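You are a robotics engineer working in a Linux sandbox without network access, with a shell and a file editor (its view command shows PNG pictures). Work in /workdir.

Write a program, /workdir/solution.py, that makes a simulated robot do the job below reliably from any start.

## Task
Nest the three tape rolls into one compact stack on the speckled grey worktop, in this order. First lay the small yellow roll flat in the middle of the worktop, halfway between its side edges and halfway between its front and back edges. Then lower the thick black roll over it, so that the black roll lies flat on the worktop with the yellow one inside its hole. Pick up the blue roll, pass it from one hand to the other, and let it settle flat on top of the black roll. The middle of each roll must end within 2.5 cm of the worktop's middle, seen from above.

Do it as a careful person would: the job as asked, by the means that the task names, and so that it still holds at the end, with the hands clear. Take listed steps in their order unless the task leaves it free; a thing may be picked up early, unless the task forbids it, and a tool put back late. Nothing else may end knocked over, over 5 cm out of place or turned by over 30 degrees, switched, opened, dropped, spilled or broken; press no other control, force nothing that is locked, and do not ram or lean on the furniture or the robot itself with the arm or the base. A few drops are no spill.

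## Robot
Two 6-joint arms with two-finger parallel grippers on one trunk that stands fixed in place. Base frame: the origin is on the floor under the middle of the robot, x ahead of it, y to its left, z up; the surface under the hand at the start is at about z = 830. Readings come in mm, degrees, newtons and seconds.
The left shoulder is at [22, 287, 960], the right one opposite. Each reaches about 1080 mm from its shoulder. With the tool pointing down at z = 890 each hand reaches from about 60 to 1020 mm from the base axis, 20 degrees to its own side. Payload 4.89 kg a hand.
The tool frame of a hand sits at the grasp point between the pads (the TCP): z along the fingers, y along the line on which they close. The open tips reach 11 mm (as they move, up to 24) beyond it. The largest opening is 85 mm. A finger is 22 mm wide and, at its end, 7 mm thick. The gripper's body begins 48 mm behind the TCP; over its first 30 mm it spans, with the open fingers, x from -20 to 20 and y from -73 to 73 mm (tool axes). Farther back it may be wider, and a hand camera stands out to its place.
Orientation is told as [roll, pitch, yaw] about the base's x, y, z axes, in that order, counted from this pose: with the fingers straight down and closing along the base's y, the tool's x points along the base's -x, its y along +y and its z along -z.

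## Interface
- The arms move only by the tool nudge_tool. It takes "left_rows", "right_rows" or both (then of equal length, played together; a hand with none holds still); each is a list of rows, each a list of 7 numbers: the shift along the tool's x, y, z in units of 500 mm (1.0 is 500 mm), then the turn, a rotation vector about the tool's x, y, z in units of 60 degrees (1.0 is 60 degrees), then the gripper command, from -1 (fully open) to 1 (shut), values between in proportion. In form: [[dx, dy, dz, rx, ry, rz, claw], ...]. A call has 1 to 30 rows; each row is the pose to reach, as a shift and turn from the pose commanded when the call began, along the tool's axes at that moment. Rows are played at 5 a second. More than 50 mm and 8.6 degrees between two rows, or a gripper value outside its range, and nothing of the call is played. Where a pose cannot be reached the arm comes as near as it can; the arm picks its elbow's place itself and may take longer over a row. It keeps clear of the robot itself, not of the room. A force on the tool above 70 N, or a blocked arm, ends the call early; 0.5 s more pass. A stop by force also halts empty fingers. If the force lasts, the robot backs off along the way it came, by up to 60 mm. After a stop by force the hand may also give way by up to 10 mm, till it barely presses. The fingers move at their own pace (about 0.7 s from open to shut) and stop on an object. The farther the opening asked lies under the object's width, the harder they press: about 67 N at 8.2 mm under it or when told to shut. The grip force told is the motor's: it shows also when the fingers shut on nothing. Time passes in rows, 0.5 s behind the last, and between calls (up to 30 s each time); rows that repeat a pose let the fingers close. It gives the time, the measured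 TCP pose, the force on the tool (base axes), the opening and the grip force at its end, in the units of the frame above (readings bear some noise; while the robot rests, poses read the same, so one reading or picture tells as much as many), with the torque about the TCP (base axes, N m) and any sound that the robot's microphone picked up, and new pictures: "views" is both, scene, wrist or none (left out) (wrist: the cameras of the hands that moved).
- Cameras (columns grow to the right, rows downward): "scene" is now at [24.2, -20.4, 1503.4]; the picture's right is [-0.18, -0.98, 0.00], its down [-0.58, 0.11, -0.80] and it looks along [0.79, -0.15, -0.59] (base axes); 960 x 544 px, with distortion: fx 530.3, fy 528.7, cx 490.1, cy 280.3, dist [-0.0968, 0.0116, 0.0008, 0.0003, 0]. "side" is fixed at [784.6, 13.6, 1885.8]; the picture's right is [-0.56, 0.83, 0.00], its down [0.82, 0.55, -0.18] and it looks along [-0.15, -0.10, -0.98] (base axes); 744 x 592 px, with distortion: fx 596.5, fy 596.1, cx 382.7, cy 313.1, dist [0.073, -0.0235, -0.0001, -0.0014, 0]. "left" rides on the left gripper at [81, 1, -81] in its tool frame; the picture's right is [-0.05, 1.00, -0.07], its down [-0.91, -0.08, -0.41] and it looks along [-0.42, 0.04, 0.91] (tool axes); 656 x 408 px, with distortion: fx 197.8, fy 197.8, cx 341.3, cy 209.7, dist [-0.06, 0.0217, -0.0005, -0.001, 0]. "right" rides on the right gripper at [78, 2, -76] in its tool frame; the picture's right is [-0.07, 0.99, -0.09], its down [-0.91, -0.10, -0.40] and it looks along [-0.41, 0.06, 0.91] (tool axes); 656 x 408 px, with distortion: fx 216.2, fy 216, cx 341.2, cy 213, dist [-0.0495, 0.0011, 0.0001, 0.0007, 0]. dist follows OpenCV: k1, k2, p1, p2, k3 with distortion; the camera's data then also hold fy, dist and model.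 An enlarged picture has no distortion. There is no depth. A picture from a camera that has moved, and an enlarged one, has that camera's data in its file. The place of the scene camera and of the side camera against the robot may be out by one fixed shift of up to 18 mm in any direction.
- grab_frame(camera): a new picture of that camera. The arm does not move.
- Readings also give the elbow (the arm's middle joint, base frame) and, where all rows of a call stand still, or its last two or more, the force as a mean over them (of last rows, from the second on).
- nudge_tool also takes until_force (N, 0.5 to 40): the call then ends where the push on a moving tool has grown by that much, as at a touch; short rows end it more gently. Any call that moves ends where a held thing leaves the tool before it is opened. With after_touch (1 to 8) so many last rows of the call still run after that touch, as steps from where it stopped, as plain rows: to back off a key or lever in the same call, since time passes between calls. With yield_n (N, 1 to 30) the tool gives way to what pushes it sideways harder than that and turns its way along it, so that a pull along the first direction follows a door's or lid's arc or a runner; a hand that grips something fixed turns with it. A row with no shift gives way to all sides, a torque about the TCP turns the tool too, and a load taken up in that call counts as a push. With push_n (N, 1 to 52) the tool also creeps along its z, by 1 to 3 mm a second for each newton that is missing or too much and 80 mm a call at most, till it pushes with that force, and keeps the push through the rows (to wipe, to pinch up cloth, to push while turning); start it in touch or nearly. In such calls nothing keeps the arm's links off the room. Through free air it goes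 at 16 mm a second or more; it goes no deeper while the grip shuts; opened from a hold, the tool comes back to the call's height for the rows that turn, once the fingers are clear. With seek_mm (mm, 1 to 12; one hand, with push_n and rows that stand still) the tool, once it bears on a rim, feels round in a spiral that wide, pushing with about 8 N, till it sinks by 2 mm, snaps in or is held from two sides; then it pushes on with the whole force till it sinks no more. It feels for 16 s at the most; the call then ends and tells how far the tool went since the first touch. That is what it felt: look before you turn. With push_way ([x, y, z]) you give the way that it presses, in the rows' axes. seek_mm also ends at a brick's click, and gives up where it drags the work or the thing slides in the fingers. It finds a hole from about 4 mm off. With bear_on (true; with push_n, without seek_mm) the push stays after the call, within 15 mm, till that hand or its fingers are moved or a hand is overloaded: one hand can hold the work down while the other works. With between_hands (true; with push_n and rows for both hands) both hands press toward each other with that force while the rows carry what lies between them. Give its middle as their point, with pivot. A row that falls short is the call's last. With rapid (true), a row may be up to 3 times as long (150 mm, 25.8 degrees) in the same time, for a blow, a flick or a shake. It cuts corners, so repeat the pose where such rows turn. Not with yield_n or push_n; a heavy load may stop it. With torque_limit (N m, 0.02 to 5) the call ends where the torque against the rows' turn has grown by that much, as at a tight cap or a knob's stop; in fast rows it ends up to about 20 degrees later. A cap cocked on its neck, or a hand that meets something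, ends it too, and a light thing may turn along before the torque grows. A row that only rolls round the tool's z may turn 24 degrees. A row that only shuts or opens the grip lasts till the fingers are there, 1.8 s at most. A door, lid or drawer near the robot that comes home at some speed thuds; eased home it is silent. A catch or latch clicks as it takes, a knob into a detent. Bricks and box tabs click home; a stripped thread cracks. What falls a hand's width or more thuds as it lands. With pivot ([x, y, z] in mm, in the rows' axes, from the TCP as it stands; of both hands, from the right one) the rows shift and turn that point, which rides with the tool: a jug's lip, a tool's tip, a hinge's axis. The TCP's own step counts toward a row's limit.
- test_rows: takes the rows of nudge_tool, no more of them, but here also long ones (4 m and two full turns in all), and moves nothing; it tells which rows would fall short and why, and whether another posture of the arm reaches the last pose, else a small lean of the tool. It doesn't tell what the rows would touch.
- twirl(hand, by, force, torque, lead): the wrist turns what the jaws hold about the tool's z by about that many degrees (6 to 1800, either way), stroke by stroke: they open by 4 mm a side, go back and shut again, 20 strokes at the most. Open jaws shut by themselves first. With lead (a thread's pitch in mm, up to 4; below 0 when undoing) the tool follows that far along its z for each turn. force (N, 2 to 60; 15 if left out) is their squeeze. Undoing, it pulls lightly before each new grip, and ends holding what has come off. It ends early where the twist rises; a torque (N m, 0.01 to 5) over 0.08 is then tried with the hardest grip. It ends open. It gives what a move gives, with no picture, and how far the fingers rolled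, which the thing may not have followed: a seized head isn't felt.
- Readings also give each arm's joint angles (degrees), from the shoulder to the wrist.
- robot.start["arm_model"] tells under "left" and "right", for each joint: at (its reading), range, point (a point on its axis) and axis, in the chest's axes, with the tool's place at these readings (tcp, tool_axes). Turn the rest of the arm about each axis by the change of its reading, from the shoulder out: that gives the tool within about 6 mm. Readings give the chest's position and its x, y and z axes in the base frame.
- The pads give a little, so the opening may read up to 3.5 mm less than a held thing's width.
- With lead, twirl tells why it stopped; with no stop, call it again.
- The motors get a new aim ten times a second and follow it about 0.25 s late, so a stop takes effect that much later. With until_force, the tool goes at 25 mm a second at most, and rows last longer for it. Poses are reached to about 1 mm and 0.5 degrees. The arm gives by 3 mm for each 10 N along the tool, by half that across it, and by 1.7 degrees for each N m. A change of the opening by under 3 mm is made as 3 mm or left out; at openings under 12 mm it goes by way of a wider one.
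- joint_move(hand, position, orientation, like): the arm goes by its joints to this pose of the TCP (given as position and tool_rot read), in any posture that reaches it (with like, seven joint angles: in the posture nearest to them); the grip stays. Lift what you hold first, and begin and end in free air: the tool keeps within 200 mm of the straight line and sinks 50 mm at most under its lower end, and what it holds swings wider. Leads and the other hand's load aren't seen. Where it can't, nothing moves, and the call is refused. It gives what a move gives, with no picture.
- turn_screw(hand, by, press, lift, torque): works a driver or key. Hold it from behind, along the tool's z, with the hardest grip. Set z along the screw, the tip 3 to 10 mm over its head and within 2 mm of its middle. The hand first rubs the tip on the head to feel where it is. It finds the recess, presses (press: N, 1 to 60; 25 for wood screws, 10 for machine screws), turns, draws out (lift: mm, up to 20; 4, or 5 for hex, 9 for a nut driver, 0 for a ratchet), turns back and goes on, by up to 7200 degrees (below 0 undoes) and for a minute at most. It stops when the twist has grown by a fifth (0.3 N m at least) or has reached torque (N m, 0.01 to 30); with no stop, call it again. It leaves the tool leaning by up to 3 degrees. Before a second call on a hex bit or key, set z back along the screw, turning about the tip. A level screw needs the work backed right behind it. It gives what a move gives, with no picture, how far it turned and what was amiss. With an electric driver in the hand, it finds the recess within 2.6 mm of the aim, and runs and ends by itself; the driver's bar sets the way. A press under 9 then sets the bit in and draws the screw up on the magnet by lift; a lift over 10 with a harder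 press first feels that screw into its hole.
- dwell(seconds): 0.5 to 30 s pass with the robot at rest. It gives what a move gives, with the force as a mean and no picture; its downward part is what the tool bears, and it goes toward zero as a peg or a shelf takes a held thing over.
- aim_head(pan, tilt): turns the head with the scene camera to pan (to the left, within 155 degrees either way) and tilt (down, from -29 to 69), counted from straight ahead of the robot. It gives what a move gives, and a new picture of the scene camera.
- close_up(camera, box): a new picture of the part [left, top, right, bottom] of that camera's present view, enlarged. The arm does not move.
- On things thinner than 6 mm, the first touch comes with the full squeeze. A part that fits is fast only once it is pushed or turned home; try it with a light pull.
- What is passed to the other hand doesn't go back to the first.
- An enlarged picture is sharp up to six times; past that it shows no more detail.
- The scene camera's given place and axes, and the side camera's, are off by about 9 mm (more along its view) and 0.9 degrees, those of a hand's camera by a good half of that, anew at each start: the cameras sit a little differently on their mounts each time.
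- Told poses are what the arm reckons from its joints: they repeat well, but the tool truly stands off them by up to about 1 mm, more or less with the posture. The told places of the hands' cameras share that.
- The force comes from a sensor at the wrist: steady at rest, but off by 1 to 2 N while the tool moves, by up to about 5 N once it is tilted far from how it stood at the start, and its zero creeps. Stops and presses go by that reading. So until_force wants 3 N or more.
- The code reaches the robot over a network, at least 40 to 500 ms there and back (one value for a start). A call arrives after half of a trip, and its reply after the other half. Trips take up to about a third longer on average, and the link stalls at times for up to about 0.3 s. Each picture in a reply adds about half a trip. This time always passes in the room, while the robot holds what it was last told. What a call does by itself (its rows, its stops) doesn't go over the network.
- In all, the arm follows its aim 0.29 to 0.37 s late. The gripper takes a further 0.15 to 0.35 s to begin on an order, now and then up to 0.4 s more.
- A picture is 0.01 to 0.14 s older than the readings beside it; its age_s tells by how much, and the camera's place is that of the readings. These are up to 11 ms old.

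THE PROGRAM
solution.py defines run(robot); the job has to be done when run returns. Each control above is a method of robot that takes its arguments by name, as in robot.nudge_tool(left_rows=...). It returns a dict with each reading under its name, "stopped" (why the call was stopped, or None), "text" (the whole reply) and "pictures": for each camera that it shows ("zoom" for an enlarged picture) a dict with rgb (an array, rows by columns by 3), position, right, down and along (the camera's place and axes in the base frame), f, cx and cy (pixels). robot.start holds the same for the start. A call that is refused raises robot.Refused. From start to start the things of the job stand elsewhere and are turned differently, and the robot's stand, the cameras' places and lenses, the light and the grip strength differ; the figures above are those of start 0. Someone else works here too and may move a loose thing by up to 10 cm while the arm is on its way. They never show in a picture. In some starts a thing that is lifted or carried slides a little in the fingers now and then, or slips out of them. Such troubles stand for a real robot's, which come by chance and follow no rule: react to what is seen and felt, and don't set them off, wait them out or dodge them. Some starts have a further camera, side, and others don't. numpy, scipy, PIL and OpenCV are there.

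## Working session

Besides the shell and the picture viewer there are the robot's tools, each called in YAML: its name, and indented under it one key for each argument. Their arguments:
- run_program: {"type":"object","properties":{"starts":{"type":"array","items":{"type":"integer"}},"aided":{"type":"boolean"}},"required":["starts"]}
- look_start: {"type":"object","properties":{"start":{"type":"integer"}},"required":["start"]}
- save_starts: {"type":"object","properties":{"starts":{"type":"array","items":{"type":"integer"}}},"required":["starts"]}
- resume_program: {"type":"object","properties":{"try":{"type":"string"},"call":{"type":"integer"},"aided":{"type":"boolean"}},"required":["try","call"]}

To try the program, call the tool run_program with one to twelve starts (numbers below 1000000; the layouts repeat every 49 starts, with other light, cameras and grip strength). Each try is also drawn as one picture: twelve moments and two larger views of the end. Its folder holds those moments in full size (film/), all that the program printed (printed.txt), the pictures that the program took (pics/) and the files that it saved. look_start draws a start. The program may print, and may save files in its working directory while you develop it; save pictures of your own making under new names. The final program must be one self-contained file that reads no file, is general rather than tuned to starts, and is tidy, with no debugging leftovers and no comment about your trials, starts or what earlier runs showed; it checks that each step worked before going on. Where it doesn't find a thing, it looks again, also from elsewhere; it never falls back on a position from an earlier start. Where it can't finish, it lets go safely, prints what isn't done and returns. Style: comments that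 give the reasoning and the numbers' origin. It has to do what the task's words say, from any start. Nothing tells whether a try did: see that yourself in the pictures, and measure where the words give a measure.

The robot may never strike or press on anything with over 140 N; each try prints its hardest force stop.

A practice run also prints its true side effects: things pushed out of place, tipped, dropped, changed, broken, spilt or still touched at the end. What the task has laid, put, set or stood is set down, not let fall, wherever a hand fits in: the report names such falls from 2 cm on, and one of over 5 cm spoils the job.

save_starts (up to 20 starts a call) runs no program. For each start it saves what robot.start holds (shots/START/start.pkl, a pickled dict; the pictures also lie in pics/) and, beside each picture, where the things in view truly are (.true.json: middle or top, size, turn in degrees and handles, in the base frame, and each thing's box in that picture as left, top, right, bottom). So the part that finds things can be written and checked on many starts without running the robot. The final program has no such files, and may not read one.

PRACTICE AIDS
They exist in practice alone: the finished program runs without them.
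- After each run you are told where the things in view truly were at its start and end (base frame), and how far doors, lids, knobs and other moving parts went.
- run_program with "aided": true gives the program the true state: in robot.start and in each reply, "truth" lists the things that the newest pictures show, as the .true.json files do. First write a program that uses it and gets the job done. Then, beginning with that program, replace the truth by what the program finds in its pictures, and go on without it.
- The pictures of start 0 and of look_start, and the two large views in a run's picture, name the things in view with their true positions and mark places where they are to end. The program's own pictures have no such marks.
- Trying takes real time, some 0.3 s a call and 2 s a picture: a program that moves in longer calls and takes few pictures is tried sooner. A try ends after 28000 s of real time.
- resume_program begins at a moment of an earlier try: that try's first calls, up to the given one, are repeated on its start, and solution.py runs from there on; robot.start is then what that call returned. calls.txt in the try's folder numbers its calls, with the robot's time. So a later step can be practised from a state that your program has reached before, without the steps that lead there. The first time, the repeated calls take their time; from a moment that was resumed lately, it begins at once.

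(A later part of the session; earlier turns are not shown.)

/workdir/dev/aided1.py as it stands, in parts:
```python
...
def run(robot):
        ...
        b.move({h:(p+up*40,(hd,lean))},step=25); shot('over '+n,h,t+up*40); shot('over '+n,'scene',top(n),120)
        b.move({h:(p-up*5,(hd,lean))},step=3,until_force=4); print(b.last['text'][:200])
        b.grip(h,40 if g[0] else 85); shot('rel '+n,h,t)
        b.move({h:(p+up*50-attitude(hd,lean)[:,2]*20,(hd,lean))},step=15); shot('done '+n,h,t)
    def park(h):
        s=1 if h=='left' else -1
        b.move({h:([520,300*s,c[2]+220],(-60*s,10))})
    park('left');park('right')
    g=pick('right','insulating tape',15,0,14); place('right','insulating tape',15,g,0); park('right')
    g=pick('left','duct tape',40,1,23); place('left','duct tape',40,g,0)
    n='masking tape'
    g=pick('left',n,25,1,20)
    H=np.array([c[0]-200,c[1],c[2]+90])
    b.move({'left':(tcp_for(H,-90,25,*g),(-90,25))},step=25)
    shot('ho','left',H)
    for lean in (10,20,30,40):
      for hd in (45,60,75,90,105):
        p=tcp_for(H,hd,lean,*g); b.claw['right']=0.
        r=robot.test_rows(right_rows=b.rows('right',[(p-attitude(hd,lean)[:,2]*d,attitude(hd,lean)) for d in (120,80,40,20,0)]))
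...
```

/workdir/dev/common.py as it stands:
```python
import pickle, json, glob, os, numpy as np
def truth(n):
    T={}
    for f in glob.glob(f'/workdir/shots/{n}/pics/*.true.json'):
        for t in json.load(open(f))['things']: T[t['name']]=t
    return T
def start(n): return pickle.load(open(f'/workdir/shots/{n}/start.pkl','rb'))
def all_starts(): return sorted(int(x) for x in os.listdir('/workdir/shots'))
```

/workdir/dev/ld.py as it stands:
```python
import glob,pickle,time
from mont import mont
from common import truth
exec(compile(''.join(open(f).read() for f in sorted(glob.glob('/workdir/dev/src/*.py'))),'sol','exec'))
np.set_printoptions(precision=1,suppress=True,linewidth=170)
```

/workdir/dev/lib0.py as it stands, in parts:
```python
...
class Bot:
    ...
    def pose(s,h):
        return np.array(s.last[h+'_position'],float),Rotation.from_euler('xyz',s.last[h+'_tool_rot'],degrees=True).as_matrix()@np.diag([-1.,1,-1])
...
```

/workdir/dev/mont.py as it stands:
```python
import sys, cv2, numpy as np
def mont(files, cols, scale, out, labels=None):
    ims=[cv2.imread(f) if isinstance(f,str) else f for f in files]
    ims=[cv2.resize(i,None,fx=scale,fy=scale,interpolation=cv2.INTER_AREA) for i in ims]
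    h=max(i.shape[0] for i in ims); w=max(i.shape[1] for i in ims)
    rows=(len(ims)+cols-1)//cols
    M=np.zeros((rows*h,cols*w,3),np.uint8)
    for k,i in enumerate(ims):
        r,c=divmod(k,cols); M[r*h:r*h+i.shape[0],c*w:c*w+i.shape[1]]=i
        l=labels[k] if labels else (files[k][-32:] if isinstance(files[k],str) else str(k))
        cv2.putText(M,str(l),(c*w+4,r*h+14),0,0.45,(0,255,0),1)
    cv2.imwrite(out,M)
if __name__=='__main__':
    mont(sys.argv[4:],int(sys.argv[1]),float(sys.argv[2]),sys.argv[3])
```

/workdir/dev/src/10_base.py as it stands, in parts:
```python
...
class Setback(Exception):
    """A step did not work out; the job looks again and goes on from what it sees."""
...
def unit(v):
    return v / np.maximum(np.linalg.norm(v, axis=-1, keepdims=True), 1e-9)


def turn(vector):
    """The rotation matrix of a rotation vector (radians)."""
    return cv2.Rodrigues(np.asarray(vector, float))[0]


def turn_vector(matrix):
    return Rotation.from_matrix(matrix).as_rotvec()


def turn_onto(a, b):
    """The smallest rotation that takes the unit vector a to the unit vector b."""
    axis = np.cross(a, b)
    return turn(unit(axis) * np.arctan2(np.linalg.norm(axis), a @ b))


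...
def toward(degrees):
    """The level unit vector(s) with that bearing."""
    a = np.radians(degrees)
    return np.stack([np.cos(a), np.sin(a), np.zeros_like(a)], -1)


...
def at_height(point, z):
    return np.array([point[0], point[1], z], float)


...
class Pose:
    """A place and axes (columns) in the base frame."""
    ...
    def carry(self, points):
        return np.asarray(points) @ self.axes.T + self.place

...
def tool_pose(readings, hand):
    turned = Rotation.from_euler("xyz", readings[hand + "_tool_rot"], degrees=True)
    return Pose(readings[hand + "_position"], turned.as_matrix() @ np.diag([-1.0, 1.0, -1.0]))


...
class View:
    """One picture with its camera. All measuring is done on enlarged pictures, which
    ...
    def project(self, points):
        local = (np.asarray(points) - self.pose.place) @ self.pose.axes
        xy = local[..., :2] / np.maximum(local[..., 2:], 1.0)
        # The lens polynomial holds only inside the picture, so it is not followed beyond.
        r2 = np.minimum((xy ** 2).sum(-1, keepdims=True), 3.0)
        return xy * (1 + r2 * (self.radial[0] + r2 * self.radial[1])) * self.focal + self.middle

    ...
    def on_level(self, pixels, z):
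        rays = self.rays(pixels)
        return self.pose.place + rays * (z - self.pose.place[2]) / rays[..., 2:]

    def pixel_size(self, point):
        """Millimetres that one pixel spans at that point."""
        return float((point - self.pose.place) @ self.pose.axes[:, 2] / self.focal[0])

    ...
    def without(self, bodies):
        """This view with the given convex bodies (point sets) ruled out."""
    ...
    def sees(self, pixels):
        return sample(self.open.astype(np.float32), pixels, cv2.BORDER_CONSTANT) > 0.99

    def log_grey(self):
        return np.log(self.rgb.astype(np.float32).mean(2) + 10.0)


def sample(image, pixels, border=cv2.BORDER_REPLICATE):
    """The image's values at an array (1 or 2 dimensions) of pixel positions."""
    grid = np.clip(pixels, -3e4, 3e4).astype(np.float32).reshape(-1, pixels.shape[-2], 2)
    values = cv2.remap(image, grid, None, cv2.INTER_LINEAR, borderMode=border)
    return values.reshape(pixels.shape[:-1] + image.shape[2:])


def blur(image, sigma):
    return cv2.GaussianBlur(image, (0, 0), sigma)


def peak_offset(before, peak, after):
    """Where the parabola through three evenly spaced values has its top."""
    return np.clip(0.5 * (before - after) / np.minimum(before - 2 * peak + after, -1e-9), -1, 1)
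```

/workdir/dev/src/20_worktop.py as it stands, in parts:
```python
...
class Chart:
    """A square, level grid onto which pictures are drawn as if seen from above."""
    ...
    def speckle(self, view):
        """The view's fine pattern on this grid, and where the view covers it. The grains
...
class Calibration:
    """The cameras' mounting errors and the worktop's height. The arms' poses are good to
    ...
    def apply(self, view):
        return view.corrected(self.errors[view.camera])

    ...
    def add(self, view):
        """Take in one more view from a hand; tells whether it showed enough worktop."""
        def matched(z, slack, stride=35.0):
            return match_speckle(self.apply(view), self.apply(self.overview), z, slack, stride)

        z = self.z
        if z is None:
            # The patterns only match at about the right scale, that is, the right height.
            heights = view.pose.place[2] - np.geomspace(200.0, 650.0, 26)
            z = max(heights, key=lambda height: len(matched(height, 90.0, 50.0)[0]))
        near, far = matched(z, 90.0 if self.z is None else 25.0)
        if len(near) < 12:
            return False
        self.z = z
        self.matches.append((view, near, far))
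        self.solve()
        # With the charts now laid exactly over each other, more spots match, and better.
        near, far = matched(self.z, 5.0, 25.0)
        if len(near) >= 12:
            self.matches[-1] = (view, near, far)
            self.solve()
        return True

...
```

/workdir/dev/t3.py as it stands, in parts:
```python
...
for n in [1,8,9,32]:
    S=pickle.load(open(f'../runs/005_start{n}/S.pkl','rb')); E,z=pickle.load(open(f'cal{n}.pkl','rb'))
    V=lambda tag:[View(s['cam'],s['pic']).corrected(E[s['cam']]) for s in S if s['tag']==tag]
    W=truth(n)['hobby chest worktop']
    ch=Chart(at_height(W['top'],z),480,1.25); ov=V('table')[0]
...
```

View /workdir/dev/m1.jpg

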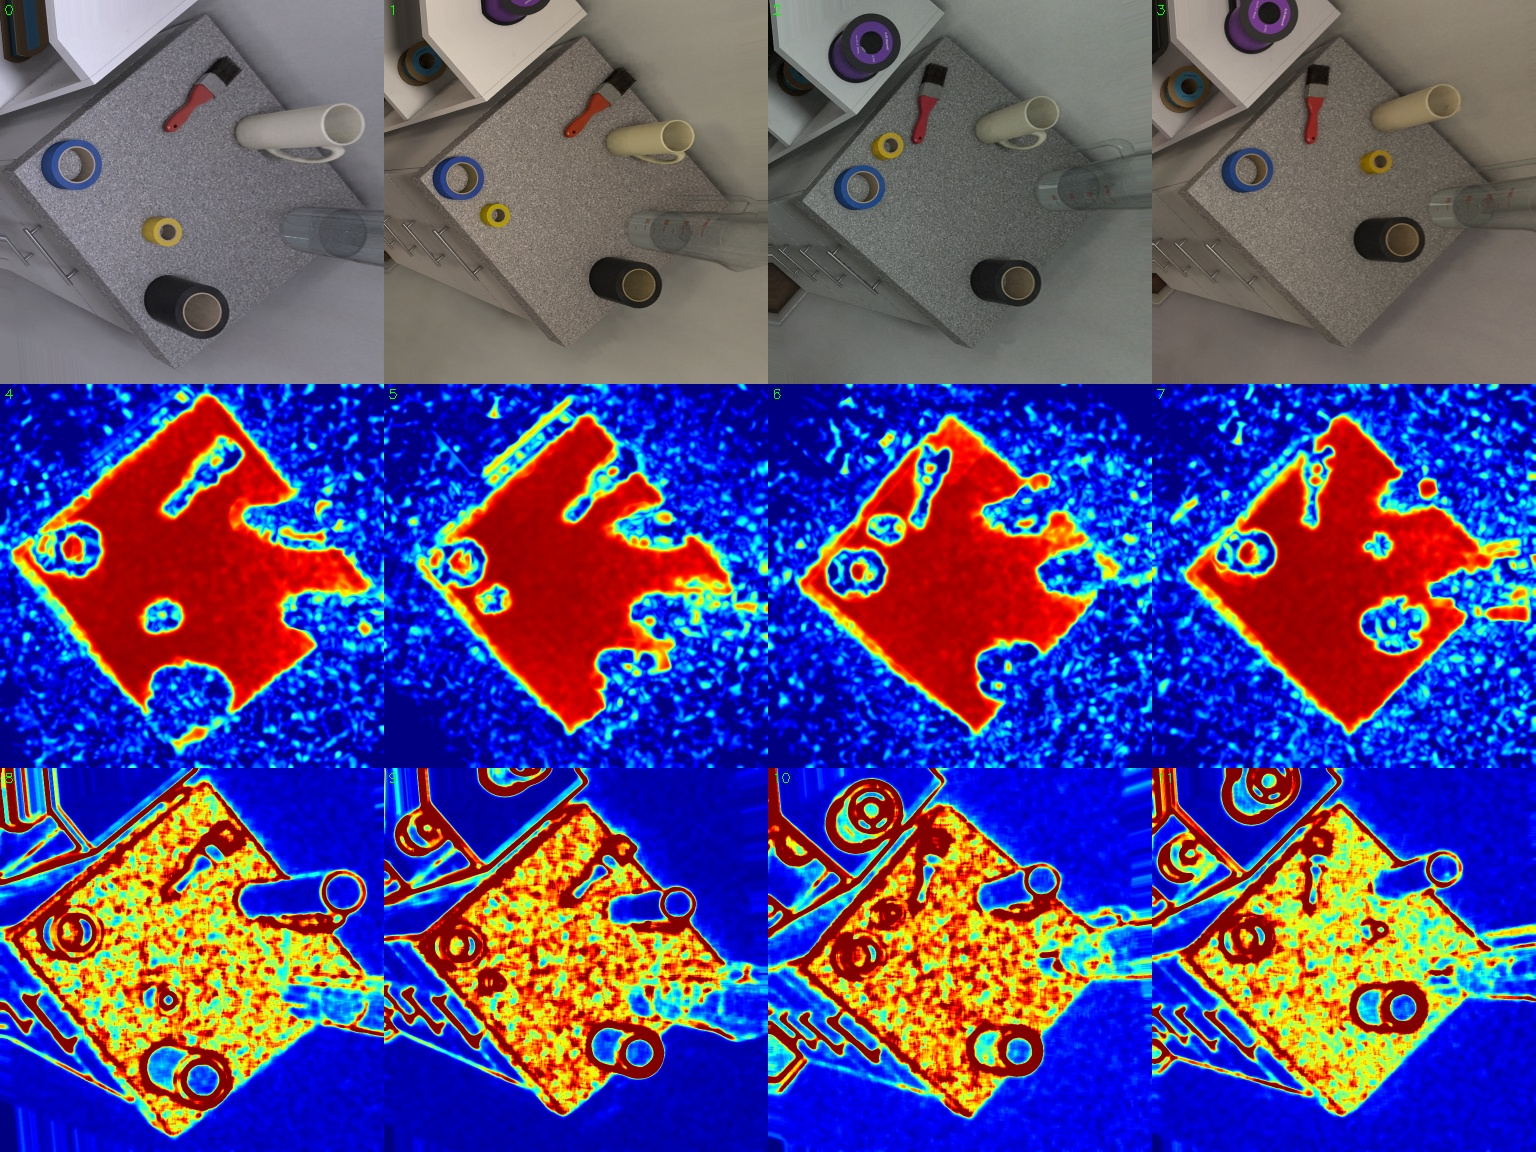

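```bash
cd /workdir/dev; cat > src/25_worktop.py <<'E'
# --------------------------------------------------------------- the worktop

class Worktop:
    """The worktop's rectangle, and what stands on it besides the rolls.

    Only spots that truly lie in the top face look alike from the head and from a hand.
    That tells the top from the slab's speckled sides and from the walls of like colour,
    and it shows even a clear jug as a hole in the pattern."""

    ALIKE = 0.65      # correlation: bare worktop gives over 0.9, anything else under 0.4
    TALLEST = 160.0   # how tall a thing is taken to be where no camera sees over it

    def __init__(self, calibration, rough_middle):
        self.z = calibration.z
        self.chart = Chart(at_height(rough_middle, self.z), 560.0, 1.25)
        views = [calibration.apply(view) for view, _, _ in calibration.matches]
        self.patterns = [(view.pose.place, *self.chart.speckle(view)) for view in views]
        overview = calibration.apply(calibration.overview)
        self.fit(np.max(self.likeness(overview), axis=0) > self.ALIKE)

    def likeness(self, overview):
        """For each hand view, its local correlation with the overview."""
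        window = 5.0 / self.chart.cell
        far, _ = self.chart.speckle(overview)
        far_power = blur(far * far, window)
        return [blur(far * near * covered, window)
                / np.sqrt(far_power * blur(near * near, window) + 1e-10)
                for _, near, covered in self.patterns]

    def fit(self, bare):
        """Each edge is the line at which the bare area ends most abruptly."""
        labels, _ = ndimage.label(ndimage.binary_opening(bare, iterations=5))
        if not labels.any():
            raise Setback("the worktop's pattern can't be made out")
        points = self.chart.points[labels == np.bincount(labels[labels > 0]).argmax()]

        def edges(direction):
            along = points @ toward(direction)
            first = along.min() - 20.0
            counts = np.bincount((along - first).astype(int), minlength=int(np.ptp(along)) + 40)
            slope = ndimage.gaussian_filter1d(counts.astype(float), 3.0, order=1)
            return np.ptp(slope), first + slope.argmax() + 0.5, first + slope.argmin() + 0.5

        yaw = max(np.arange(0.0, 90.0, 0.5), key=lambda a: edges(a)[0] + edges(a + 90)[0])
        limits = np.array([edges(yaw)[1:], edges(yaw + 90)[1:]])
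        self.axes = toward(np.array([yaw, yaw + 90]))
        self.middle = limits.mean(1) @ self.axes + self.z * UP
        self.half = (limits[:, 1] - limits[:, 0]) / 2
        # How much of the rectangle is seen bare, and how much bare top lies outside it.
        self.filled = len(points) * self.chart.cell ** 2 / (4 * self.half.prod())
        self.spilled = float(np.mean(self.inside(points) < -8.0))

    def inside(self, points):
        """How far within the edges the points lie, seen from above."""
        return (self.half - np.abs((points - self.middle) @ self.axes.T)).min(-1)

    def beyond(self, points):
        """How far past the two edges that face away from the robot the points lie."""
        away = np.sign(self.axes @ self.middle)
        return ((points - self.middle) @ self.axes.T * away - self.half).max(-1)

    def corners(self, margin):
        signs = np.array([[1, 1], [1, -1], [-1, -1], [-1, 1]])
        return self.middle + signs * (self.half + margin) @ self.axes

    def clutter(self, overview, rolls):
        """A height map of the other things: each spot that the head doesn't see bare is
        filled up to where some camera's line of sight to bare worktop passes over it."""
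        step = 4
        thin = np.s_[::step, ::step]
        cell, points = step * self.chart.cell, self.chart.points[thin]
        bare = [likeness[thin] > self.ALIKE for likeness in self.likeness(overview)]
        bare.append(np.any(bare, axis=0))
        lenses = [lens for lens, _, _ in self.patterns] + [overview.pose.place]
        pattern, covered = self.chart.speckle(
            overview.without([roll.outline(8.0) for roll in rolls]))
        on_top = covered[thin] & (self.inside(points) > 8.0)
        # Worktop that merely was hidden from the hands is still grainy; things are not.
        grain = cv2.medianBlur((np.abs(pattern) * 2500).astype(np.uint8), 13)[thin]
        doubtful = on_top & ~bare[-1]
        smooth = doubtful & (grain < 0.6 * np.median(grain[bare[-1] & on_top]))
        smooth = ndimage.binary_opening(smooth, np.ones((2, 2)))
        standing = doubtful & ndimage.binary_dilation(smooth, iterations=6)
        heights = np.zeros(standing.shape)
        for height in np.arange(cell, self.TALLEST + 1, cell):
            heights[standing] = height
            for lens, seen_bare in zip(lenses, bare):
                rays = points[standing] + height * UP - lens
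                ground = lens + rays * (self.z - lens[2]) / rays[:, 2:]
                cells = ((ground - points[0, 0]) / cell).T[1::-1]
                standing[standing] = ~ndimage.map_coordinates(seen_bare, cells, order=0)
        return Clutter(points[0, 0], cell, heights)


class Clutter:
    """Distances to a height map. A handle or spout stands out over bare worktop and is
    not in the map, so the tall parts are kept apart and given a wider berth."""

    TALL = 70.0

    def __init__(self, corner, cell, heights):
        self.corner, self.cell = corner, cell
        # The correlation window eats about a cell off each thing's outline.
        self.heights = ndimage.grey_dilation(heights, 3)
        solid = np.arange(0.0, 240.0, cell)[:, None, None] < self.heights
        tall = ndimage.binary_opening(self.heights > self.TALL, iterations=4)
        self.fields = [ndimage.distance_transform_edt(~part) * cell if part.any() else None
                       for part in (solid, solid & tall)]

    def distances(self, points):
        """The least distance of the points to anything, and to anything tall."""
        cells = ((points - self.corner) / self.cell).T[::-1]
        cells[0] = np.maximum(cells[0], 0.0)
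        return [1e3 if field is None else
                float(ndimage.map_coordinates(field, cells, order=0, cval=1e3).min())
                for field in self.fields]


E
cat > src/30_rolls.py <<'E'
# ----------------------------------------------------------------- the rolls

class Roll:
    """A roll as a ring: the middle of its upper face, its axis, the outer radius, the
    radius at which the tape meets the cardboard core, and the height."""

    # The trade sizes of insulating, duct and masking tape. They only seed the search.
    USUAL = {"yellow": (31.0, 18.0, 19.0), "black": (57.0, 41.0, 48.0),
             "blue": (56.0, 41.0, 25.0)}
    CORE_WALL = 3.0

    def __init__(self, colour, top, size, axis=UP):
        self.colour = colour
        self.top, self.axis = np.array(top, float), unit(np.array(axis, float))
        self.size = np.array(size, float)
        self.radius, self.core, self.height = self.size
        self.hole = self.core - self.CORE_WALL
        self.pose = Pose(self.top, turn_onto(UP, self.axis))
        self.middle = self.top - self.axis * self.height / 2
        self.tilt = float(np.degrees(np.arccos(np.clip(self.axis[2], -1, 1))))

    def __str__(self):
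        return "%s roll at %s, tilted %.0f deg" % (self.colour, self.middle.round(1), self.tilt)

    def moved(self, pose):
        return Roll(self.colour, pose.carry(self.top), self.size, pose.axes @ self.axis)

    def lying(self, foot):
        """This roll lying flat with the middle of its lower face at `foot`."""
        return Roll(self.colour, foot + self.height * UP, self.size)

    def spokes(self, count):
        return toward(np.arange(count) * 360.0 / count) @ self.pose.axes.T

    def rim(self, radius, depth, count=48):
        return self.top + radius * self.spokes(count) - depth * self.axis

    def outline(self, margin=0.0):
        return np.vstack([self.rim(self.radius + margin, -margin / 2),
                          self.rim(self.radius + margin, self.height + margin / 2)])

    def wedges(self, margin=1.5):
        """The ring cut into convex pieces, so that one can still look through its hole."""
        rims = np.stack([self.rim(radius, depth, 24)
                         for radius in (self.hole - margin, self.radius + margin)
                         for depth in (0.0, self.height)], 1)
        return list(np.concatenate([rims, np.roll(rims, 1, 0)], 1))

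    def distance(self, points):
        """The least distance of the points from the ring; below 0 inside its material."""
        local = (points - self.middle) @ self.pose.axes
        radial = np.hypot(local[:, 0], local[:, 1])
        across = np.maximum(radial - self.radius, self.hole - radial)
        along = np.abs(local[:, 2]) - self.height / 2
        return float((np.hypot(np.maximum(across, 0), np.maximum(along, 0))
                      + np.minimum(np.maximum(across, along), 0)).min())

    def edges(self, lens, count):
        """Points on the borders of the tape as seen from `lens`, and for each the direction
        that leads off the tape: first the silhouette, then the circle round the core."""
        spokes = self.spokes(count)
        outer = self.top + self.radius * spokes
        wall_shows = ((lens - outer) * spokes).sum(1) > 0
        outer = outer - np.outer(wall_shows, self.height * self.axis)
        return np.vstack([outer, self.top + self.core * spokes]), np.vstack([spokes, -spokes])


class RollFinder:
    """Finds the roll of one colour in one view: a coarse search by colour, then a fit of
    the ring's borders to the picture's edges."""

    SPOKES = 120

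    def __init__(self, view, colour, worktop):
        self.view, self.colour = view, colour
        # The worktop is the grey card that takes out each picture's exposure and cast.
        rgb = blur(view.rgb.astype(np.float32), 0.8)
        pixels = np.stack(np.meshgrid(*[np.arange(2, n - 2, 6) for n in view.size]), -1)
        on_top = view.sees(pixels) & (worktop.inside(view.on_level(pixels, worktop.z)) > 0)
        colours = sample(rgb, pixels)[on_top] if on_top.sum() > 50 else rgb.reshape(-1, 3)
        neutral = np.ptp(colours, axis=1) < 0.3 * colours.max(1)
        colours = colours[neutral] if neutral.mean() > 0.2 else colours
        grey = np.median(colours[colours.sum(1) >= np.percentile(colours.sum(1), 30)], axis=0)
        red, green, blue = np.moveaxis(np.log((rgb + 12.0) / (grey + 12.0)), 2, 0)
        # `tone` rises from anything round the tape (core, worktop) onto the tape;
        # `tape` is that squeezed into 0..1 between typical values of the two.
        if colour == "blue":
            self.tone = blue - red
            self.tape = np.clip((self.tone - 0.15) / 0.25, 0, 1)
        elif colour == "yellow":
            self.tone = green - blue
            self.tape = np.clip((self.tone - 0.15) / 0.55, 0, 1)
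        else:
            self.tone = -red
            self.tape = (np.clip((self.tone - 0.2) / 0.4, 0, 1)
                         * np.clip((0.3 - np.abs(red - blue)) / 0.15, 0, 1))

    def scores(self, roll, shifts):
        """For each shift of the roll: tape just inside its borders less tape just outside."""
        points, outward = roll.edges(self.view.pose.place - shifts.mean(0), 24)
        step = 0.3 * (roll.radius - roll.core) * outward
        inner, outer = (self.view.project(points + s + shifts[:, None]) for s in (-step, step))
        seen = self.view.sees(inner) & self.view.sees(outer)
        contrast = (sample(self.tape, inner) - sample(self.tape, outer)) * seen
        return contrast.sum(1) / (seen.sum(1) + 8.0)

    def search(self, guesses, reach, step, keep=3):
        """The best few of the guesses, each shifted level by up to `reach`."""
        steps = np.arange(-(reach // step), reach // step + 1) * step
        shifts = np.array([(x, y, 0.0) for x in steps for y in steps])
        found = []
        for guess in guesses:
            scores = self.scores(guess, shifts)
            found.append((scores.max(), guess.moved(Pose(shifts[scores.argmax()], np.eye(3)))))
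        found.sort(key=lambda pair: -pair[0])
        return [roll for score, roll in found[:keep] if score > 0.1]

    def edge_pixels(self, roll, reach):
        """The sharpest fall of the tone within `reach` mm of each border point. Gives the
        pixels, the borders' normals, which points are in view and which have an edge."""
        view = self.view
        points, outward = roll.edges(view.pose.place, self.SPOKES)
        pixels = view.project(points)
        tangents = unit(view.project(points + np.cross(roll.axis, outward)) - pixels)
        normals = tangents[:, ::-1] * [1, -1]
        normals *= np.sign(((view.project(points + outward) - pixels) * normals).sum(1))[:, None]
        span = max(int(reach / view.pixel_size(roll.top)), 2) + 2
        lines = pixels[:, None] + np.arange(-span, span + 1)[:, None] * normals[:, None]
        tone = sample(self.tone, lines)
        fall = tone[:, :-2] - tone[:, 2:]
        best = fall[:, 1:-1].argmax(1) + 1
        before, peak, after = (fall[np.arange(len(best)), best + k] for k in (-1, 0, 1))
        offsets = best + 1 - span + peak_offset(before, peak, after)
        in_view = view.sees(lines).all(1)
        has_edge = in_view & (peak > 0.06) & (peak >= before) & (peak >= after)
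        return pixels + offsets[:, None] * normals, normals, in_view, has_edge

    def fit(self, guess, freedom):
        """The ring that fits the edges best, and the share of its visible border that they
        bear out. `freedom` is how far x, y, z of the lower face, the two tilts and the
        three sizes are expected to be off; 0 holds one fixed."""
        freedom = np.asarray(freedom, float)
        free = freedom > 0
        scale = self.view.pixel_size(guess.top)
        noise = max(0.25, 0.5 * scale)

        def ring(x):
            change = np.zeros(8)
            change[free] = x * freedom[free]
            size = guess.size + change[5:]
            axis = unit(guess.pose.axes @ [change[3], change[4], 1.0])
            return Roll(self.colour, guess.top + change[:3] + change[7] * axis, size, axis)

        def gaps(x):
            points, _ = ring(x).edges(self.view.pose.place, self.SPOKES)
            return ((self.view.project(points) - pixels) * normals).sum(1) * scale

        x = np.zeros(free.sum())
        for reach in (7.0, 4.0, 2.5, 2.0):
            pixels, normals, in_view, has_edge = self.edge_pixels(ring(x), reach)
            if has_edge.sum() < 20:
                return guess, 0.0
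            x = least_squares(lambda x: np.r_[gaps(x)[has_edge], x * noise], x,
                              loss="cauchy", f_scale=noise * reach / 2, max_nfev=25).x
        borne_out = has_edge & (np.abs(gaps(x)) < 3 * noise)
        # Under a third of the border is too little to fix a ring, however well it fits.
        return ring(x), borne_out.sum() / max(in_view.sum(), 0.45 * len(in_view))

    def best_fit(self, guesses, freedom):
        return max((self.fit(guess, freedom) for guess in guesses),
                   key=lambda pair: pair[1], default=(None, 0.0))


E
cat > src/40_hand.py <<'E'
# ------------------------------------------------------- the hands and the arms

FULL_OPENING = 85.0
FINGER_HALF_WIDTH = 11.0


def finger_advance(gap):
    """How far the tips stand out beyond their place when fully open. They ride on links
    57 mm long, which gives the told 11 mm (open) to 24 mm (shut) beyond the TCP."""
    return np.sqrt(57.1 ** 2 - (min(gap, FULL_OPENING) / 2 - 4.9) ** 2) - 43.0


def tip_length(gap):
    return 10.5 + finger_advance(gap)


def box(xs, ys, zs):
    return np.array(list(itertools.product(xs, ys, zs)), float)


def hand_bodies(gap, lens=None):
    """The hand as convex bodies in its tool frame: the told sizes, filled in from pictures
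    of the gripper. With `lens` (the camera's place) the camera is among them."""
    y, z = gap / 2, finger_advance(gap)
    shut = 1 - gap / FULL_OPENING
    pad = box((-FINGER_HALF_WIDTH, FINGER_HALF_WIDTH), (y, y + 7.5), (z - 27, z + 10.5))
    linkage = np.vstack([box((-9, 9), (y + 1, y + 11), (z - 26, z - 9)),
                         box((-14, 14), (y + 2, y + 31), (z - 45, z - 33)),
                         box((-14, 14), (69 - 7 * shut,), (24 * shut - 94, 24 * shut - 81)),
                         box((-20, 20), (7, 20), (-84, -70))])
    circle = toward(np.arange(0.0, 360.0, 30.0)) * 45.0
    bodies = [pad, linkage, pad * [1, -1, 1], linkage * [1, -1, 1],
              box((-18, 18), (-38, 38), (-90, -62)),
              np.vstack([circle - 88 * UP, circle - 300 * UP]),
              box((-63, -35), (-21, 21), (-117, -71))]
    if lens is not None:
        bodies += [box((-14, 22), (-15, 15), (-28, 8)) + lens,
                   np.vstack([box((40,), (-6, 6), (-122, -104)),
                              box((0,), (-6, 6), (-20, -4)) + lens])]
    return bodies


def skin(bodies):
    """Points about 6 mm apart along all edges and diagonals of the bodies."""
    lines = [np.linspace(a, b, int(np.linalg.norm(a - b) / 6) + 2)
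             for body in bodies for a, b in itertools.combinations(body, 2)]
    points = np.vstack(bodies + lines)
    # Far up the wrist nothing comes close, so fewer points do.
    cell = np.where(points[:, 2:] > -30, 3.0, np.where(points[:, 2:] > -125, 8.0, 25.0))
    _, first = np.unique(np.c_[np.round(points / cell), cell], axis=0, return_index=True)
    return points[first]


class Arm:
    """Kinematics of one arm, to tell beforehand what it can reach and where its links go."""

    ELBOW, WRIST, WRIST_BEND, ROLL = 2, 3, 4, 5
    LINK_RADIUS = 55.0

    def __init__(self, start, hand):
        model = start["arm_model"][hand]
        chest = Pose(start["chest position"], np.array(start["chest axes"]).T)
        self.joints = [i for i, axis in enumerate(model["axis"]) if np.any(axis)]
        self.at, self.range, points, axes = (
            np.array(model[key], float)[self.joints] for key in ("at", "range", "point", "axis"))
        self.points, self.axes = chest.carry(points), unit(axes @ chest.axes.T)
        self.tool = chest @ Pose(model["tcp"], np.array(model["tool_axes"]).T)
        self.shoulder = self.points[0]

    def forward(self, angles):
        """The tool's pose, and a point and the axis of each joint."""
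        chain, points, axes = Pose(np.zeros(3), np.eye(3)), [], []
        for point, axis, angle in zip(self.points, self.axes, np.radians(angles - self.at)):
            points.append(chain.carry(point))
            axes.append(chain.axes @ axis)
            turned = turn(axis * angle)
            chain = chain @ Pose(point - turned @ point, turned)
        return chain @ self.tool, np.array(points), np.array(axes)

    def solve(self, pose, seed, least_bend):
        """Joint angles for a pose in the posture of `seed`, or None if the elbow would be
        bent by less than `least_bend` or a joint would come near its end."""
        angles = np.array(seed, float)
        for _ in range(30):
            tool, points, axes = self.forward(angles)
            # A radian counts as 200 mm, about the hand's length.
            error = np.r_[pose.place - tool.place, 200 * turn_vector(pose.axes @ tool.axes.T)]
            if np.linalg.norm(error) < 0.5:
                break
            jacobian = np.r_[np.cross(axes, tool.place - points).T, 200 * axes.T]
            step = np.degrees(np.linalg.solve(jacobian.T @ jacobian + 25 * np.eye(6),
                                              jacobian.T @ error))
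            angles += step * min(1.0, 25 / np.abs(step).max())
            angles[self.ELBOW] = max(angles[self.ELBOW], 4.0)
        else:
            return None
        in_range = np.all((angles > self.range[:, 0] + 3) & (angles < self.range[:, 1] - 3))
        # The wrist is singular where its middle joint reads 0 or 180.
        wrist_bent = 25 < abs(angles[self.WRIST_BEND]) < 155
        return angles if in_range and wrist_bent and angles[self.ELBOW] >= least_bend else None

    def links(self, angles):
        """The middle line of the forearm and the wrist, as pairs of points. The forearm
        runs in the elbow's plane, and the wrist's housings stand out 20 mm past it."""
        _, points, _ = self.forward(angles)
        elbow, wrist, bend, flange = points[self.ELBOW:]
        tool, _, _ = self.forward(angles)
        stub = wrist + 20 * unit(wrist - bend)
        return np.array([(elbow, wrist), (stub, bend), (bend, flange - 100 * tool.axes[:, 2])])


E
cat > t4.py <<'E'
from ld import *
NAMES={'yellow':'insulating tape','black':'duct tape','blue':'masking tape'}
def draw(im,v,r,c=(0,255,0)):
    p,_=r.edges(v.pose.place,40)
    for u in v.project(p): cv2.circle(im,tuple(int(round(x*4)) for x in u),4,c,-1,cv2.LINE_AA,2)
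if __name__=='__main__':
  ims=[]
  for n in [1,6,8,9,17,25,32,35]:
    S=pickle.load(open(f'../runs/005_start{n}/S.pkl','rb'))
    def V(tag):
        o=[]
        for s in S:
            if s['tag']==tag:
                v=View(s['cam'],s['pic'])
                if s['cam']!='scene': v=v.without([tool_pose(s['last'],s['cam']).carry(b) for b in hand_bodies(85)])
                o.append(v)
        return o
    C=Calibration(V('table')[0])
    for v in V('calz'): C.add(v)
    T=S[-1]['truth']; W=T['hobby chest worktop']; t=time.time()
    w=Worktop(C,np.array(W['top'])+[30,40,0]); pickle.dump(w.__dict__|{'patterns':None,'chart':None},open(f'w{n}.pkl','wb'))
    print(n,w.middle-W['top'],w.half*2-W['size'],round(w.filled,2),round(w.spilled,3),round(time.time()-t,1))
    ov=C.apply(C.overview); im=ov.rgb[...,::-1].copy(); rolls=[]
    for col in NAMES:
        t=time.time();F=RollFinder(ov,col,w)
        G=[Roll(col,[0,0,0],np.array(Roll.USUAL[col])).lying(w.middle+[x,y,0]) for x in range(-400,401,100) for y in range(-400,401,100) if w.inside(w.middle+[x,y,0])>-60]
        g=F.search(G,52,4); r,q=F.best_fit(g,[10,10,0,0,0,5,5,5]); rolls.append(r); draw(im,ov,r); tt=T[NAMES[col]]
        print('   ',col,r.middle-tt['centre'],r.size[[0,2]]*[2,1]-tt['size'][1:],round(r.core/r.radius,3),round(q,2),[round(float(F.scores(x,np.zeros((1,3)))[0]),2) for x in g],[round(float(F.fit(x,[10,10,0,0,0,5,5,5])[1]),2) for x in g],round(time.time()-t,1))
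    cl=w.clutter(ov,rolls); h=cv2.applyColorMap((cl.heights*1.5).astype(np.uint8),cv2.COLORMAP_JET); h=cv2.resize(h,None,fx=2,fy=2,interpolation=0)
    for k,tt in T.items():
        if 'centre' in tt and 'size' in tt and 'drawer' not in k: cv2.polylines(h,[cv2.boxPoints((tuple((np.array(tt['centre'])-cl.corner)[:2]/2.5),tuple(np.array(tt['size'][:2])/2.5),tt['yaw'])).astype(int)],True,(255,255,255))
    ims.append(h)
  mont(ims,4,.9,'m1.jpg')
E
python3 t4.py
```

```text
1 [ 7.6 -7.6 -1. ] [20. 27.] 0.73 0.002 1.0
    yellow [ 0.6 -0.1 -0.7] [-0.9 -0.4] 0.679 1.0 [0.48, 0.14, 0.14] [1.0, 0.0, 0.07] 0.5
    black [ 0.5 -0.2 -1.3] [-1.1 -0.6] 0.726 1.0 [0.41, 0.41, 0.17] [1.0, 0.82, 0.45] 0.5
    blue [ 0.4  0.5 -0.8] [-1.4 -0.5] 0.748 1.0 [0.49, 0.39, 0.1] [1.0, 1.0, 0.0] 0.4
6 [ 4.1 -8.3 -0.3] [19. 25.] 0.75 0.002 0.9
    yellow [-0.1 -0.4 -0.6] [-1.8 -0.6] 0.701 1.0 [0.73, 0.14] [1.0, 0.0] 0.3
    black [ 0.3 -0.3 -1. ] [-0.9 -0.3] 0.732 1.0 [0.85, 0.22, 0.18] [1.0, 0.2, 0.16] 0.4
    blue [ 0.4 -0.1 -0.3] [-0.8 -0. ] 0.753 1.0 [0.86, 0.11] [1.0, 0.0] 0.3
8 [ 3.4 -3.8  0.3] [19. 39.] 0.75 0.003 0.8
    yellow [0.1 0.1 0. ] [-3.4  0.4] 0.73 1.0 [0.64, 0.23, 0.1] [1.0, 1.0, 0.08] 0.4
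    black [-0.  -0.6 -0.2] [-0.6 -0.1] 0.731 1.0 [0.68, 0.2, 0.2] [1.0, 0.42, 0.42] 0.4
    blue [ 1.   0.3 -0.2] [-0.3 -1.1] 0.749 1.0 [0.73, 0.1, 0.1] [1.0, 0.0, 0.0] 0.4
9 [-1.7 -2.8 -0.8] [18. 36.] 0.73 0.0 0.9
    yellow [-0.8  0.6 -0.4] [-1.9 -0.2] 0.699 0.99 [0.8, 0.12] [0.99, 0.0] 0.3
    black [-0.8  0.3 -0.1] [-1.2  0.3] 0.735 1.0 [0.72, 0.29, 0.19] [1.0, 0.48, 0.27] 0.4
    blue [-0.  -0.2 -0.1] [-1.  -0.7] 0.754 1.0 [0.72, 0.14, 0.12] [1.0, 1.0, 0.39] 0.4
17 [ 2.3 -1.7 -0.3] [26. 36.] 0.77 0.002 1.0
    yellow [-0.3 -0.9 -1. ] [-2.4 -0.5] 0.702 1.0 [0.72, 0.72, 0.72] [1.0, 1.0, 1.0] 0.4
    black [ 0.5 -0.9 -0.8] [-1.1 -0.1] 0.726 1.0 [0.74, 0.17, 0.17] [1.0, 0.19, 0.34] 0.5
    blue [-0.  -0.3 -0.7] [-1.5 -0.7] 0.749 1.0 [0.86, 0.11, 0.1] [1.0, 0.0, 0.0] 0.4
25 [ 9.3 -5.1  1. ] [28. 26.] 0.77 0.006 0.9
    yellow [ 0.  -0.8  0.4] [-1.4 -0.2] 0.687 1.0 [0.79, 0.27, 0.16] [1.0, 1.0, 0.0] 0.4
    black [-0.1 -0.2  1.2] [-1.5  0.3] 0.731 1.0 [0.57, 0.21, 0.2] [1.0, 0.37, 0.53] 0.4
    blue [ 0.1 -0.5  0.9] [-1.8 -0.1] 0.756 1.0 [0.7, 0.12, 0.12] [1.0, 0.0, 0.0] 0.3
32 [ 3.8 -2.8 -0.9] [21. 37.] 0.79 0.002 0.8
    yellow [ 1.  -0.4 -1.2] [-2.5 -1.5] 0.723 1.0 [0.46, 0.29, 0.12] [1.0, 1.0, 0.0] 0.3
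    black [-0.  -0.1 -0.5] [-1.6 -0.3] 0.741 1.0 [0.71, 0.23, 0.18] [1.0, 0.41, 0.29] 0.4
    blue [ 1.  -0.4 -1.5] [-1.1 -0.2] 0.758 1.0 [0.73, 0.73, 0.36] [1.0, 1.0, 1.0] 0.3
35 [ 4.4 -5.6 -0.7] [27. 38.] 0.73 0.0 0.9
    yellow [ 0.6 -0.4 -0. ] [-1.2 -0.7] 0.691 1.0 [0.68, 0.14, 0.14] [1.0, 0.0, 0.0] 0.3
    black [-0.  -0.8 -0.8] [-1.2 -0.3] 0.733 1.0 [0.75, 0.28, 0.19] [1.0, 0.82, 0.16] 0.4
    blue [-0.4 -0.  -0.9] [-1.  -0.5] 0.752 1.0 [0.8, 0.11] [1.0, 0.0] 0.3
```

View /workdir/dev/m1.jpg

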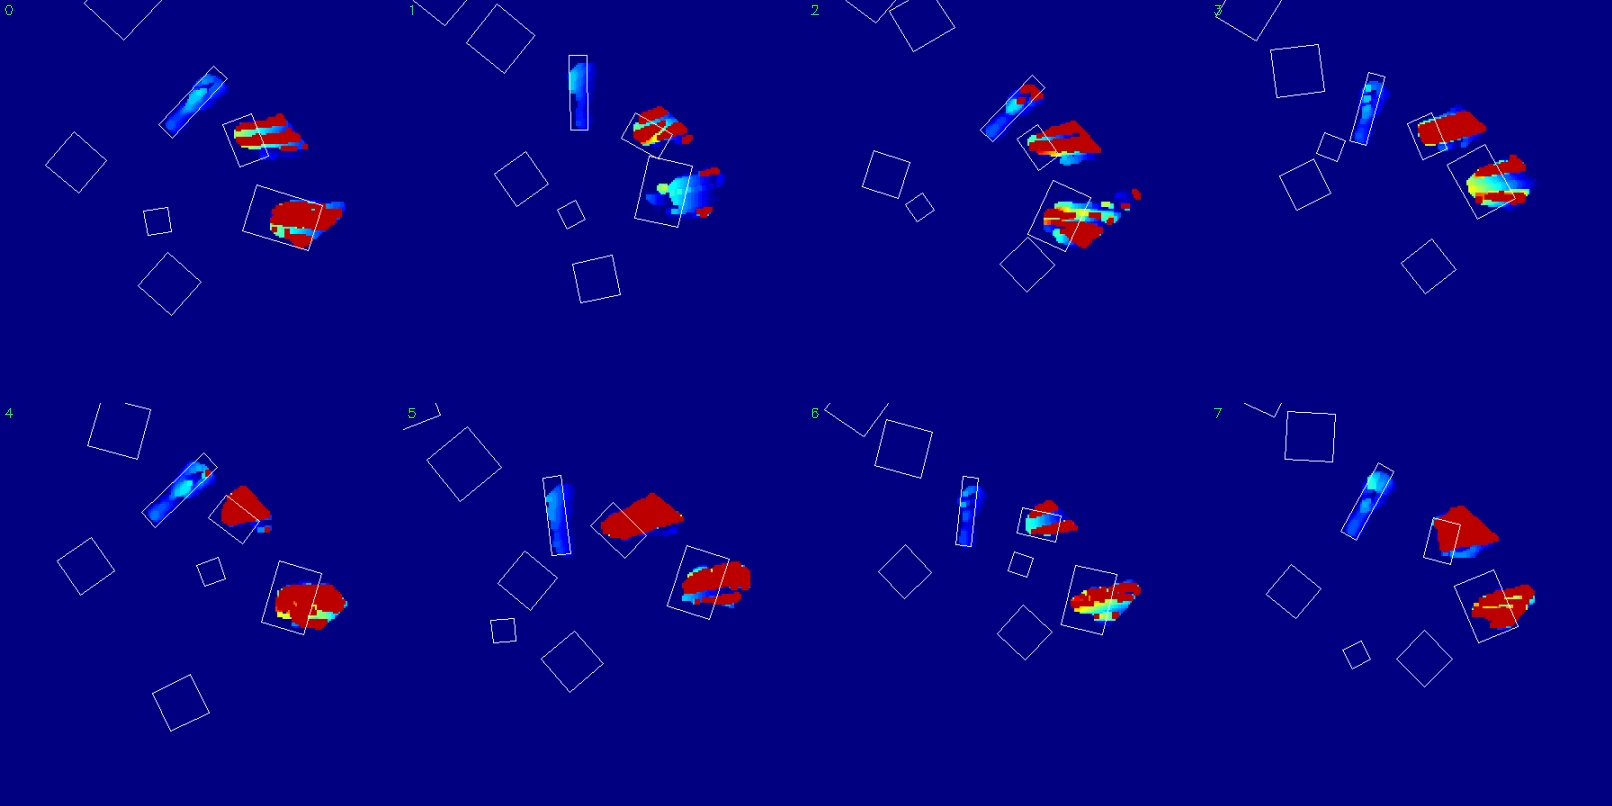

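```bash
cd /workdir/dev; python3 - <<'E'
import re
p='src/25_worktop.py'; s=open(p).read()
s=s.replace("""        self.fit(np.max(self.likeness(overview), axis=0) > self.ALIKE)
""","""        self.fit(np.max(self.likeness(overview), axis=0) > self.ALIKE)
        self.sharpen(views + [overview])
""")
s=s.replace('''    def inside(self, points):''','''    def sharpen(self, views):
        """The correlation's window smears the outline by up to 15 mm. The edge itself is
        the step in brightness that falls on the same line in all views."""
        offsets = np.arange(-22.0, 12.0)
        lengthwise = np.linspace(-0.9, 0.9, 240)[:, None, None]
        greys = [view.log_grey() for view in views]
        for k, sign in itertools.product((0, 1), (-1, 1)):
            outward = sign * self.axes[k]
            points = (self.middle + lengthwise * self.half[1 - k] * self.axes[1 - k]
                      + (self.half[k] + offsets[:, None]) * outward)
            votes = np.zeros(len(offsets))
            for view, grey in zip(views, greys):
                pixels = view.project(points)
                # In 8 stretches with one vote each, as things hide parts of the edge.
                stretches = sample(grey, pixels).reshape(8, -1, len(offsets)).mean(1)
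                seen = view.sees(pixels).reshape(8, -1).all(1)
                steps = np.gradient(stretches[seen], axis=1) ** 2
                votes += (steps / (steps.sum(1, keepdims=True) + 1e-4)).sum(0)
            if votes.any():
                offset = offsets[ndimage.gaussian_filter1d(votes, 1.5).argmax()]
                self.middle = self.middle + outward * offset / 2
                self.half[k] += offset / 2

    def inside(self, points):''')
s=s.replace('''    """Distances to a height map. A handle or spout stands out over bare worktop and is
    not in the map, so the tall parts are kept apart and given a wider berth."""

    TALL = 70.0

    def __init__(self, corner, cell, heights):
        self.corner, self.cell = corner, cell
        # The correlation window eats about a cell off each thing's outline.
        self.heights = ndimage.grey_dilation(heights, 3)
        solid = np.arange(0.0, 240.0, cell)[:, None, None] < self.heights
        tall = ndimage.binary_opening(self.heights > self.TALL, iterations=4)
''','''    """Distances to a height map. A handle or spout stands out over bare worktop and is
    not in the map, so the tall things are kept apart and given a wider berth."""

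    WIDE = 36.0   # half the width from which a thing may be a vessel, however low it seems

    def __init__(self, corner, cell, heights):
        self.corner, self.cell = corner, cell
        # Lines of sight pass through a clear vessel, so whatever is wide counts as tall.
        wide = ndimage.distance_transform_edt(ndimage.binary_fill_holes(heights)) * cell > self.WIDE
        tall = ndimage.binary_opening(heights > 70.0, iterations=3)
        if wide.any():
            tall |= ndimage.distance_transform_edt(~wide) * cell <= self.WIDE
        # The correlation's window eats into each thing's outline; that is given back here.
        tall = ndimage.binary_dilation(tall, iterations=2)
        self.heights = np.maximum(ndimage.grey_dilation(heights, 3), tall * Worktop.TALLEST)
        solid = np.arange(0.0, 240.0, cell)[:, None, None] < self.heights
''')
s=s.replace("TALLEST = 160.0","TALLEST = 150.0")
open(p,'w').write(s)
p='src/30_rolls.py'; s=open(p).read()
s=s.replace('(31.0, 18.0, 19.0), "black": (57.0, 41.0, 48.0)','(30.0, 21.0, 19.0), "black": (57.0, 42.0, 48.0)').replace('(56.0, 41.0, 25.0)','(56.0, 42.0, 25.0)')
open(p,'w').write(s)
s=open('t4.py').read()
s=s.replace("        print('   ',col","        0 and print('   ',col")
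s=s.replace("    ims.append(h)","""    cv2.polylines(im,[(ov.project(w.corners(0))*4).astype(int)],True,(0,255,0),1,cv2.LINE_AA,2)
    ax=toward(np.array([W['yaw'],W['yaw']+90.])); cc=np.array(W['top'])+np.array([[1,1],[1,-1],[-1,-1],[-1,1]])*np.array(W['size'])/2@ax
    cv2.polylines(im,[(ov.project(cc)*4).astype(int)],True,(0,0,255),1,cv2.LINE_AA,2)
    print('     in table axes',ax@(w.middle-W['top']), w.half*2, w.half[0]/w.half[1])
    if n in (1,25): ims.append(im)""").replace("mont(ims,4,.9","mont(ims,2,1")
open('t4.py','w').write(s)
E
python3 t4.py
```

```text
1 [-1.3 -0.3 -1. ] [ 6. 18.] 0.73 0.002 1.1
     in table axes [ 1.1 -0.8] [643. 621.] 1.035426731078905
6 [-2.1 -0.4 -0.3] [ 4. 17.] 0.75 0.002 0.9
     in table axes [ 1.8 -1.1] [581. 563.] 1.0319715808170515
8 [-0.4  0.2  0.3] [ 4. 16.] 0.75 0.003 0.8
     in table axes [ 0.1 -0.4] [562. 543.] 1.0349907918968693
9 [-2.2  0.8 -0.8] [ 4. 16.] 0.73 0.0 0.9
     in table axes [ 1.1 -2. ] [565. 547.] 1.0329067641681902
17 [-2.  -0.6 -0.3] [ 4. 16.] 0.77 0.002 0.9
     in table axes [ 1.8 -1.2] [611. 590.] 1.035593220338983
25 [-1.6  0.3  1. ] [ 4. 18.] 0.77 0.006 1.0
     in table axes [ 1.  -1.2] [626. 606.] 1.033003300330033
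32 [-1.5  0.4 -0.9] [ 4. 15.] 0.79 0.002 0.9
     in table axes [ 0.7 -1.4] [560. 541.] 1.0351201478743068
35 [-1.4 -1.4 -0.7] [ 6. 16.] 0.73 0.0 0.8
     in table axes [2.  0.1] [572. 552.] 1.036231884057971
```

View /workdir/dev/m1.jpg

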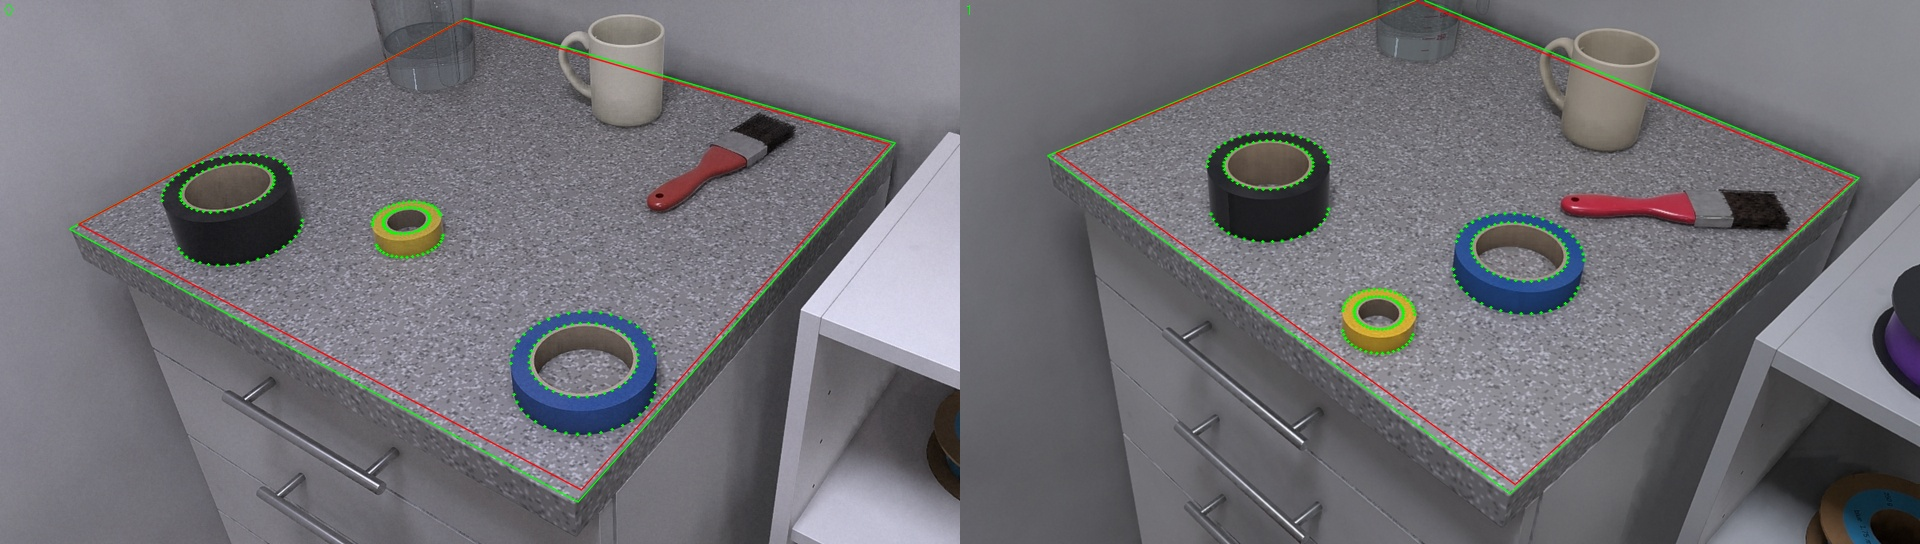

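look_start:
  start: 25

```text
time_s: 0.0
left_position: [548.2, 116.4, 1136.9]
left_tool_rot: [0.0, 0.0, 0.0]
left_contact_force: [0.0, 0.0, 0.0]
left_torque: [0.0, 0.0, 0.0]
left_finger_gap: 85.3
left_gripper_force: 0.1
left_joint angles: [18.4, 9.1, 0.0, 81.0, 90.0, 90.0, 18.4]
left_elbow: [121.9, 391.8, 1379.9]
right_position: [494.6, -263.4, 1242.6]
right_tool_rot: [0.0, -0.1, -0.1]
right_contact_force: [0.0, 0.0, 0.0]
right_torque: [0.0, 0.0, 0.0]
right_finger_gap: 85.3
right_gripper_force: 0.1
right_joint angles: [3.0, -4.9, 0.0, 80.0, 75.1, 90.0, 3.0]
right_elbow: [23.0, -414.9, 1383.0]
chest position: [-0.0, -0.1, 960.0]
chest axes: [[1.0, -0.0005, 0.0], [0.0005, 1.0, 0.0], [0.0, 0.0, 1.0]]
head pan, tilt: [-26.5, 42.2]
pictures: runs/006_start25/pics/000_scene.png, runs/006_start25/pics/000_right.png, runs/006_start25/pics/000_left.png, runs/006_start25/pics/000_side.png
```

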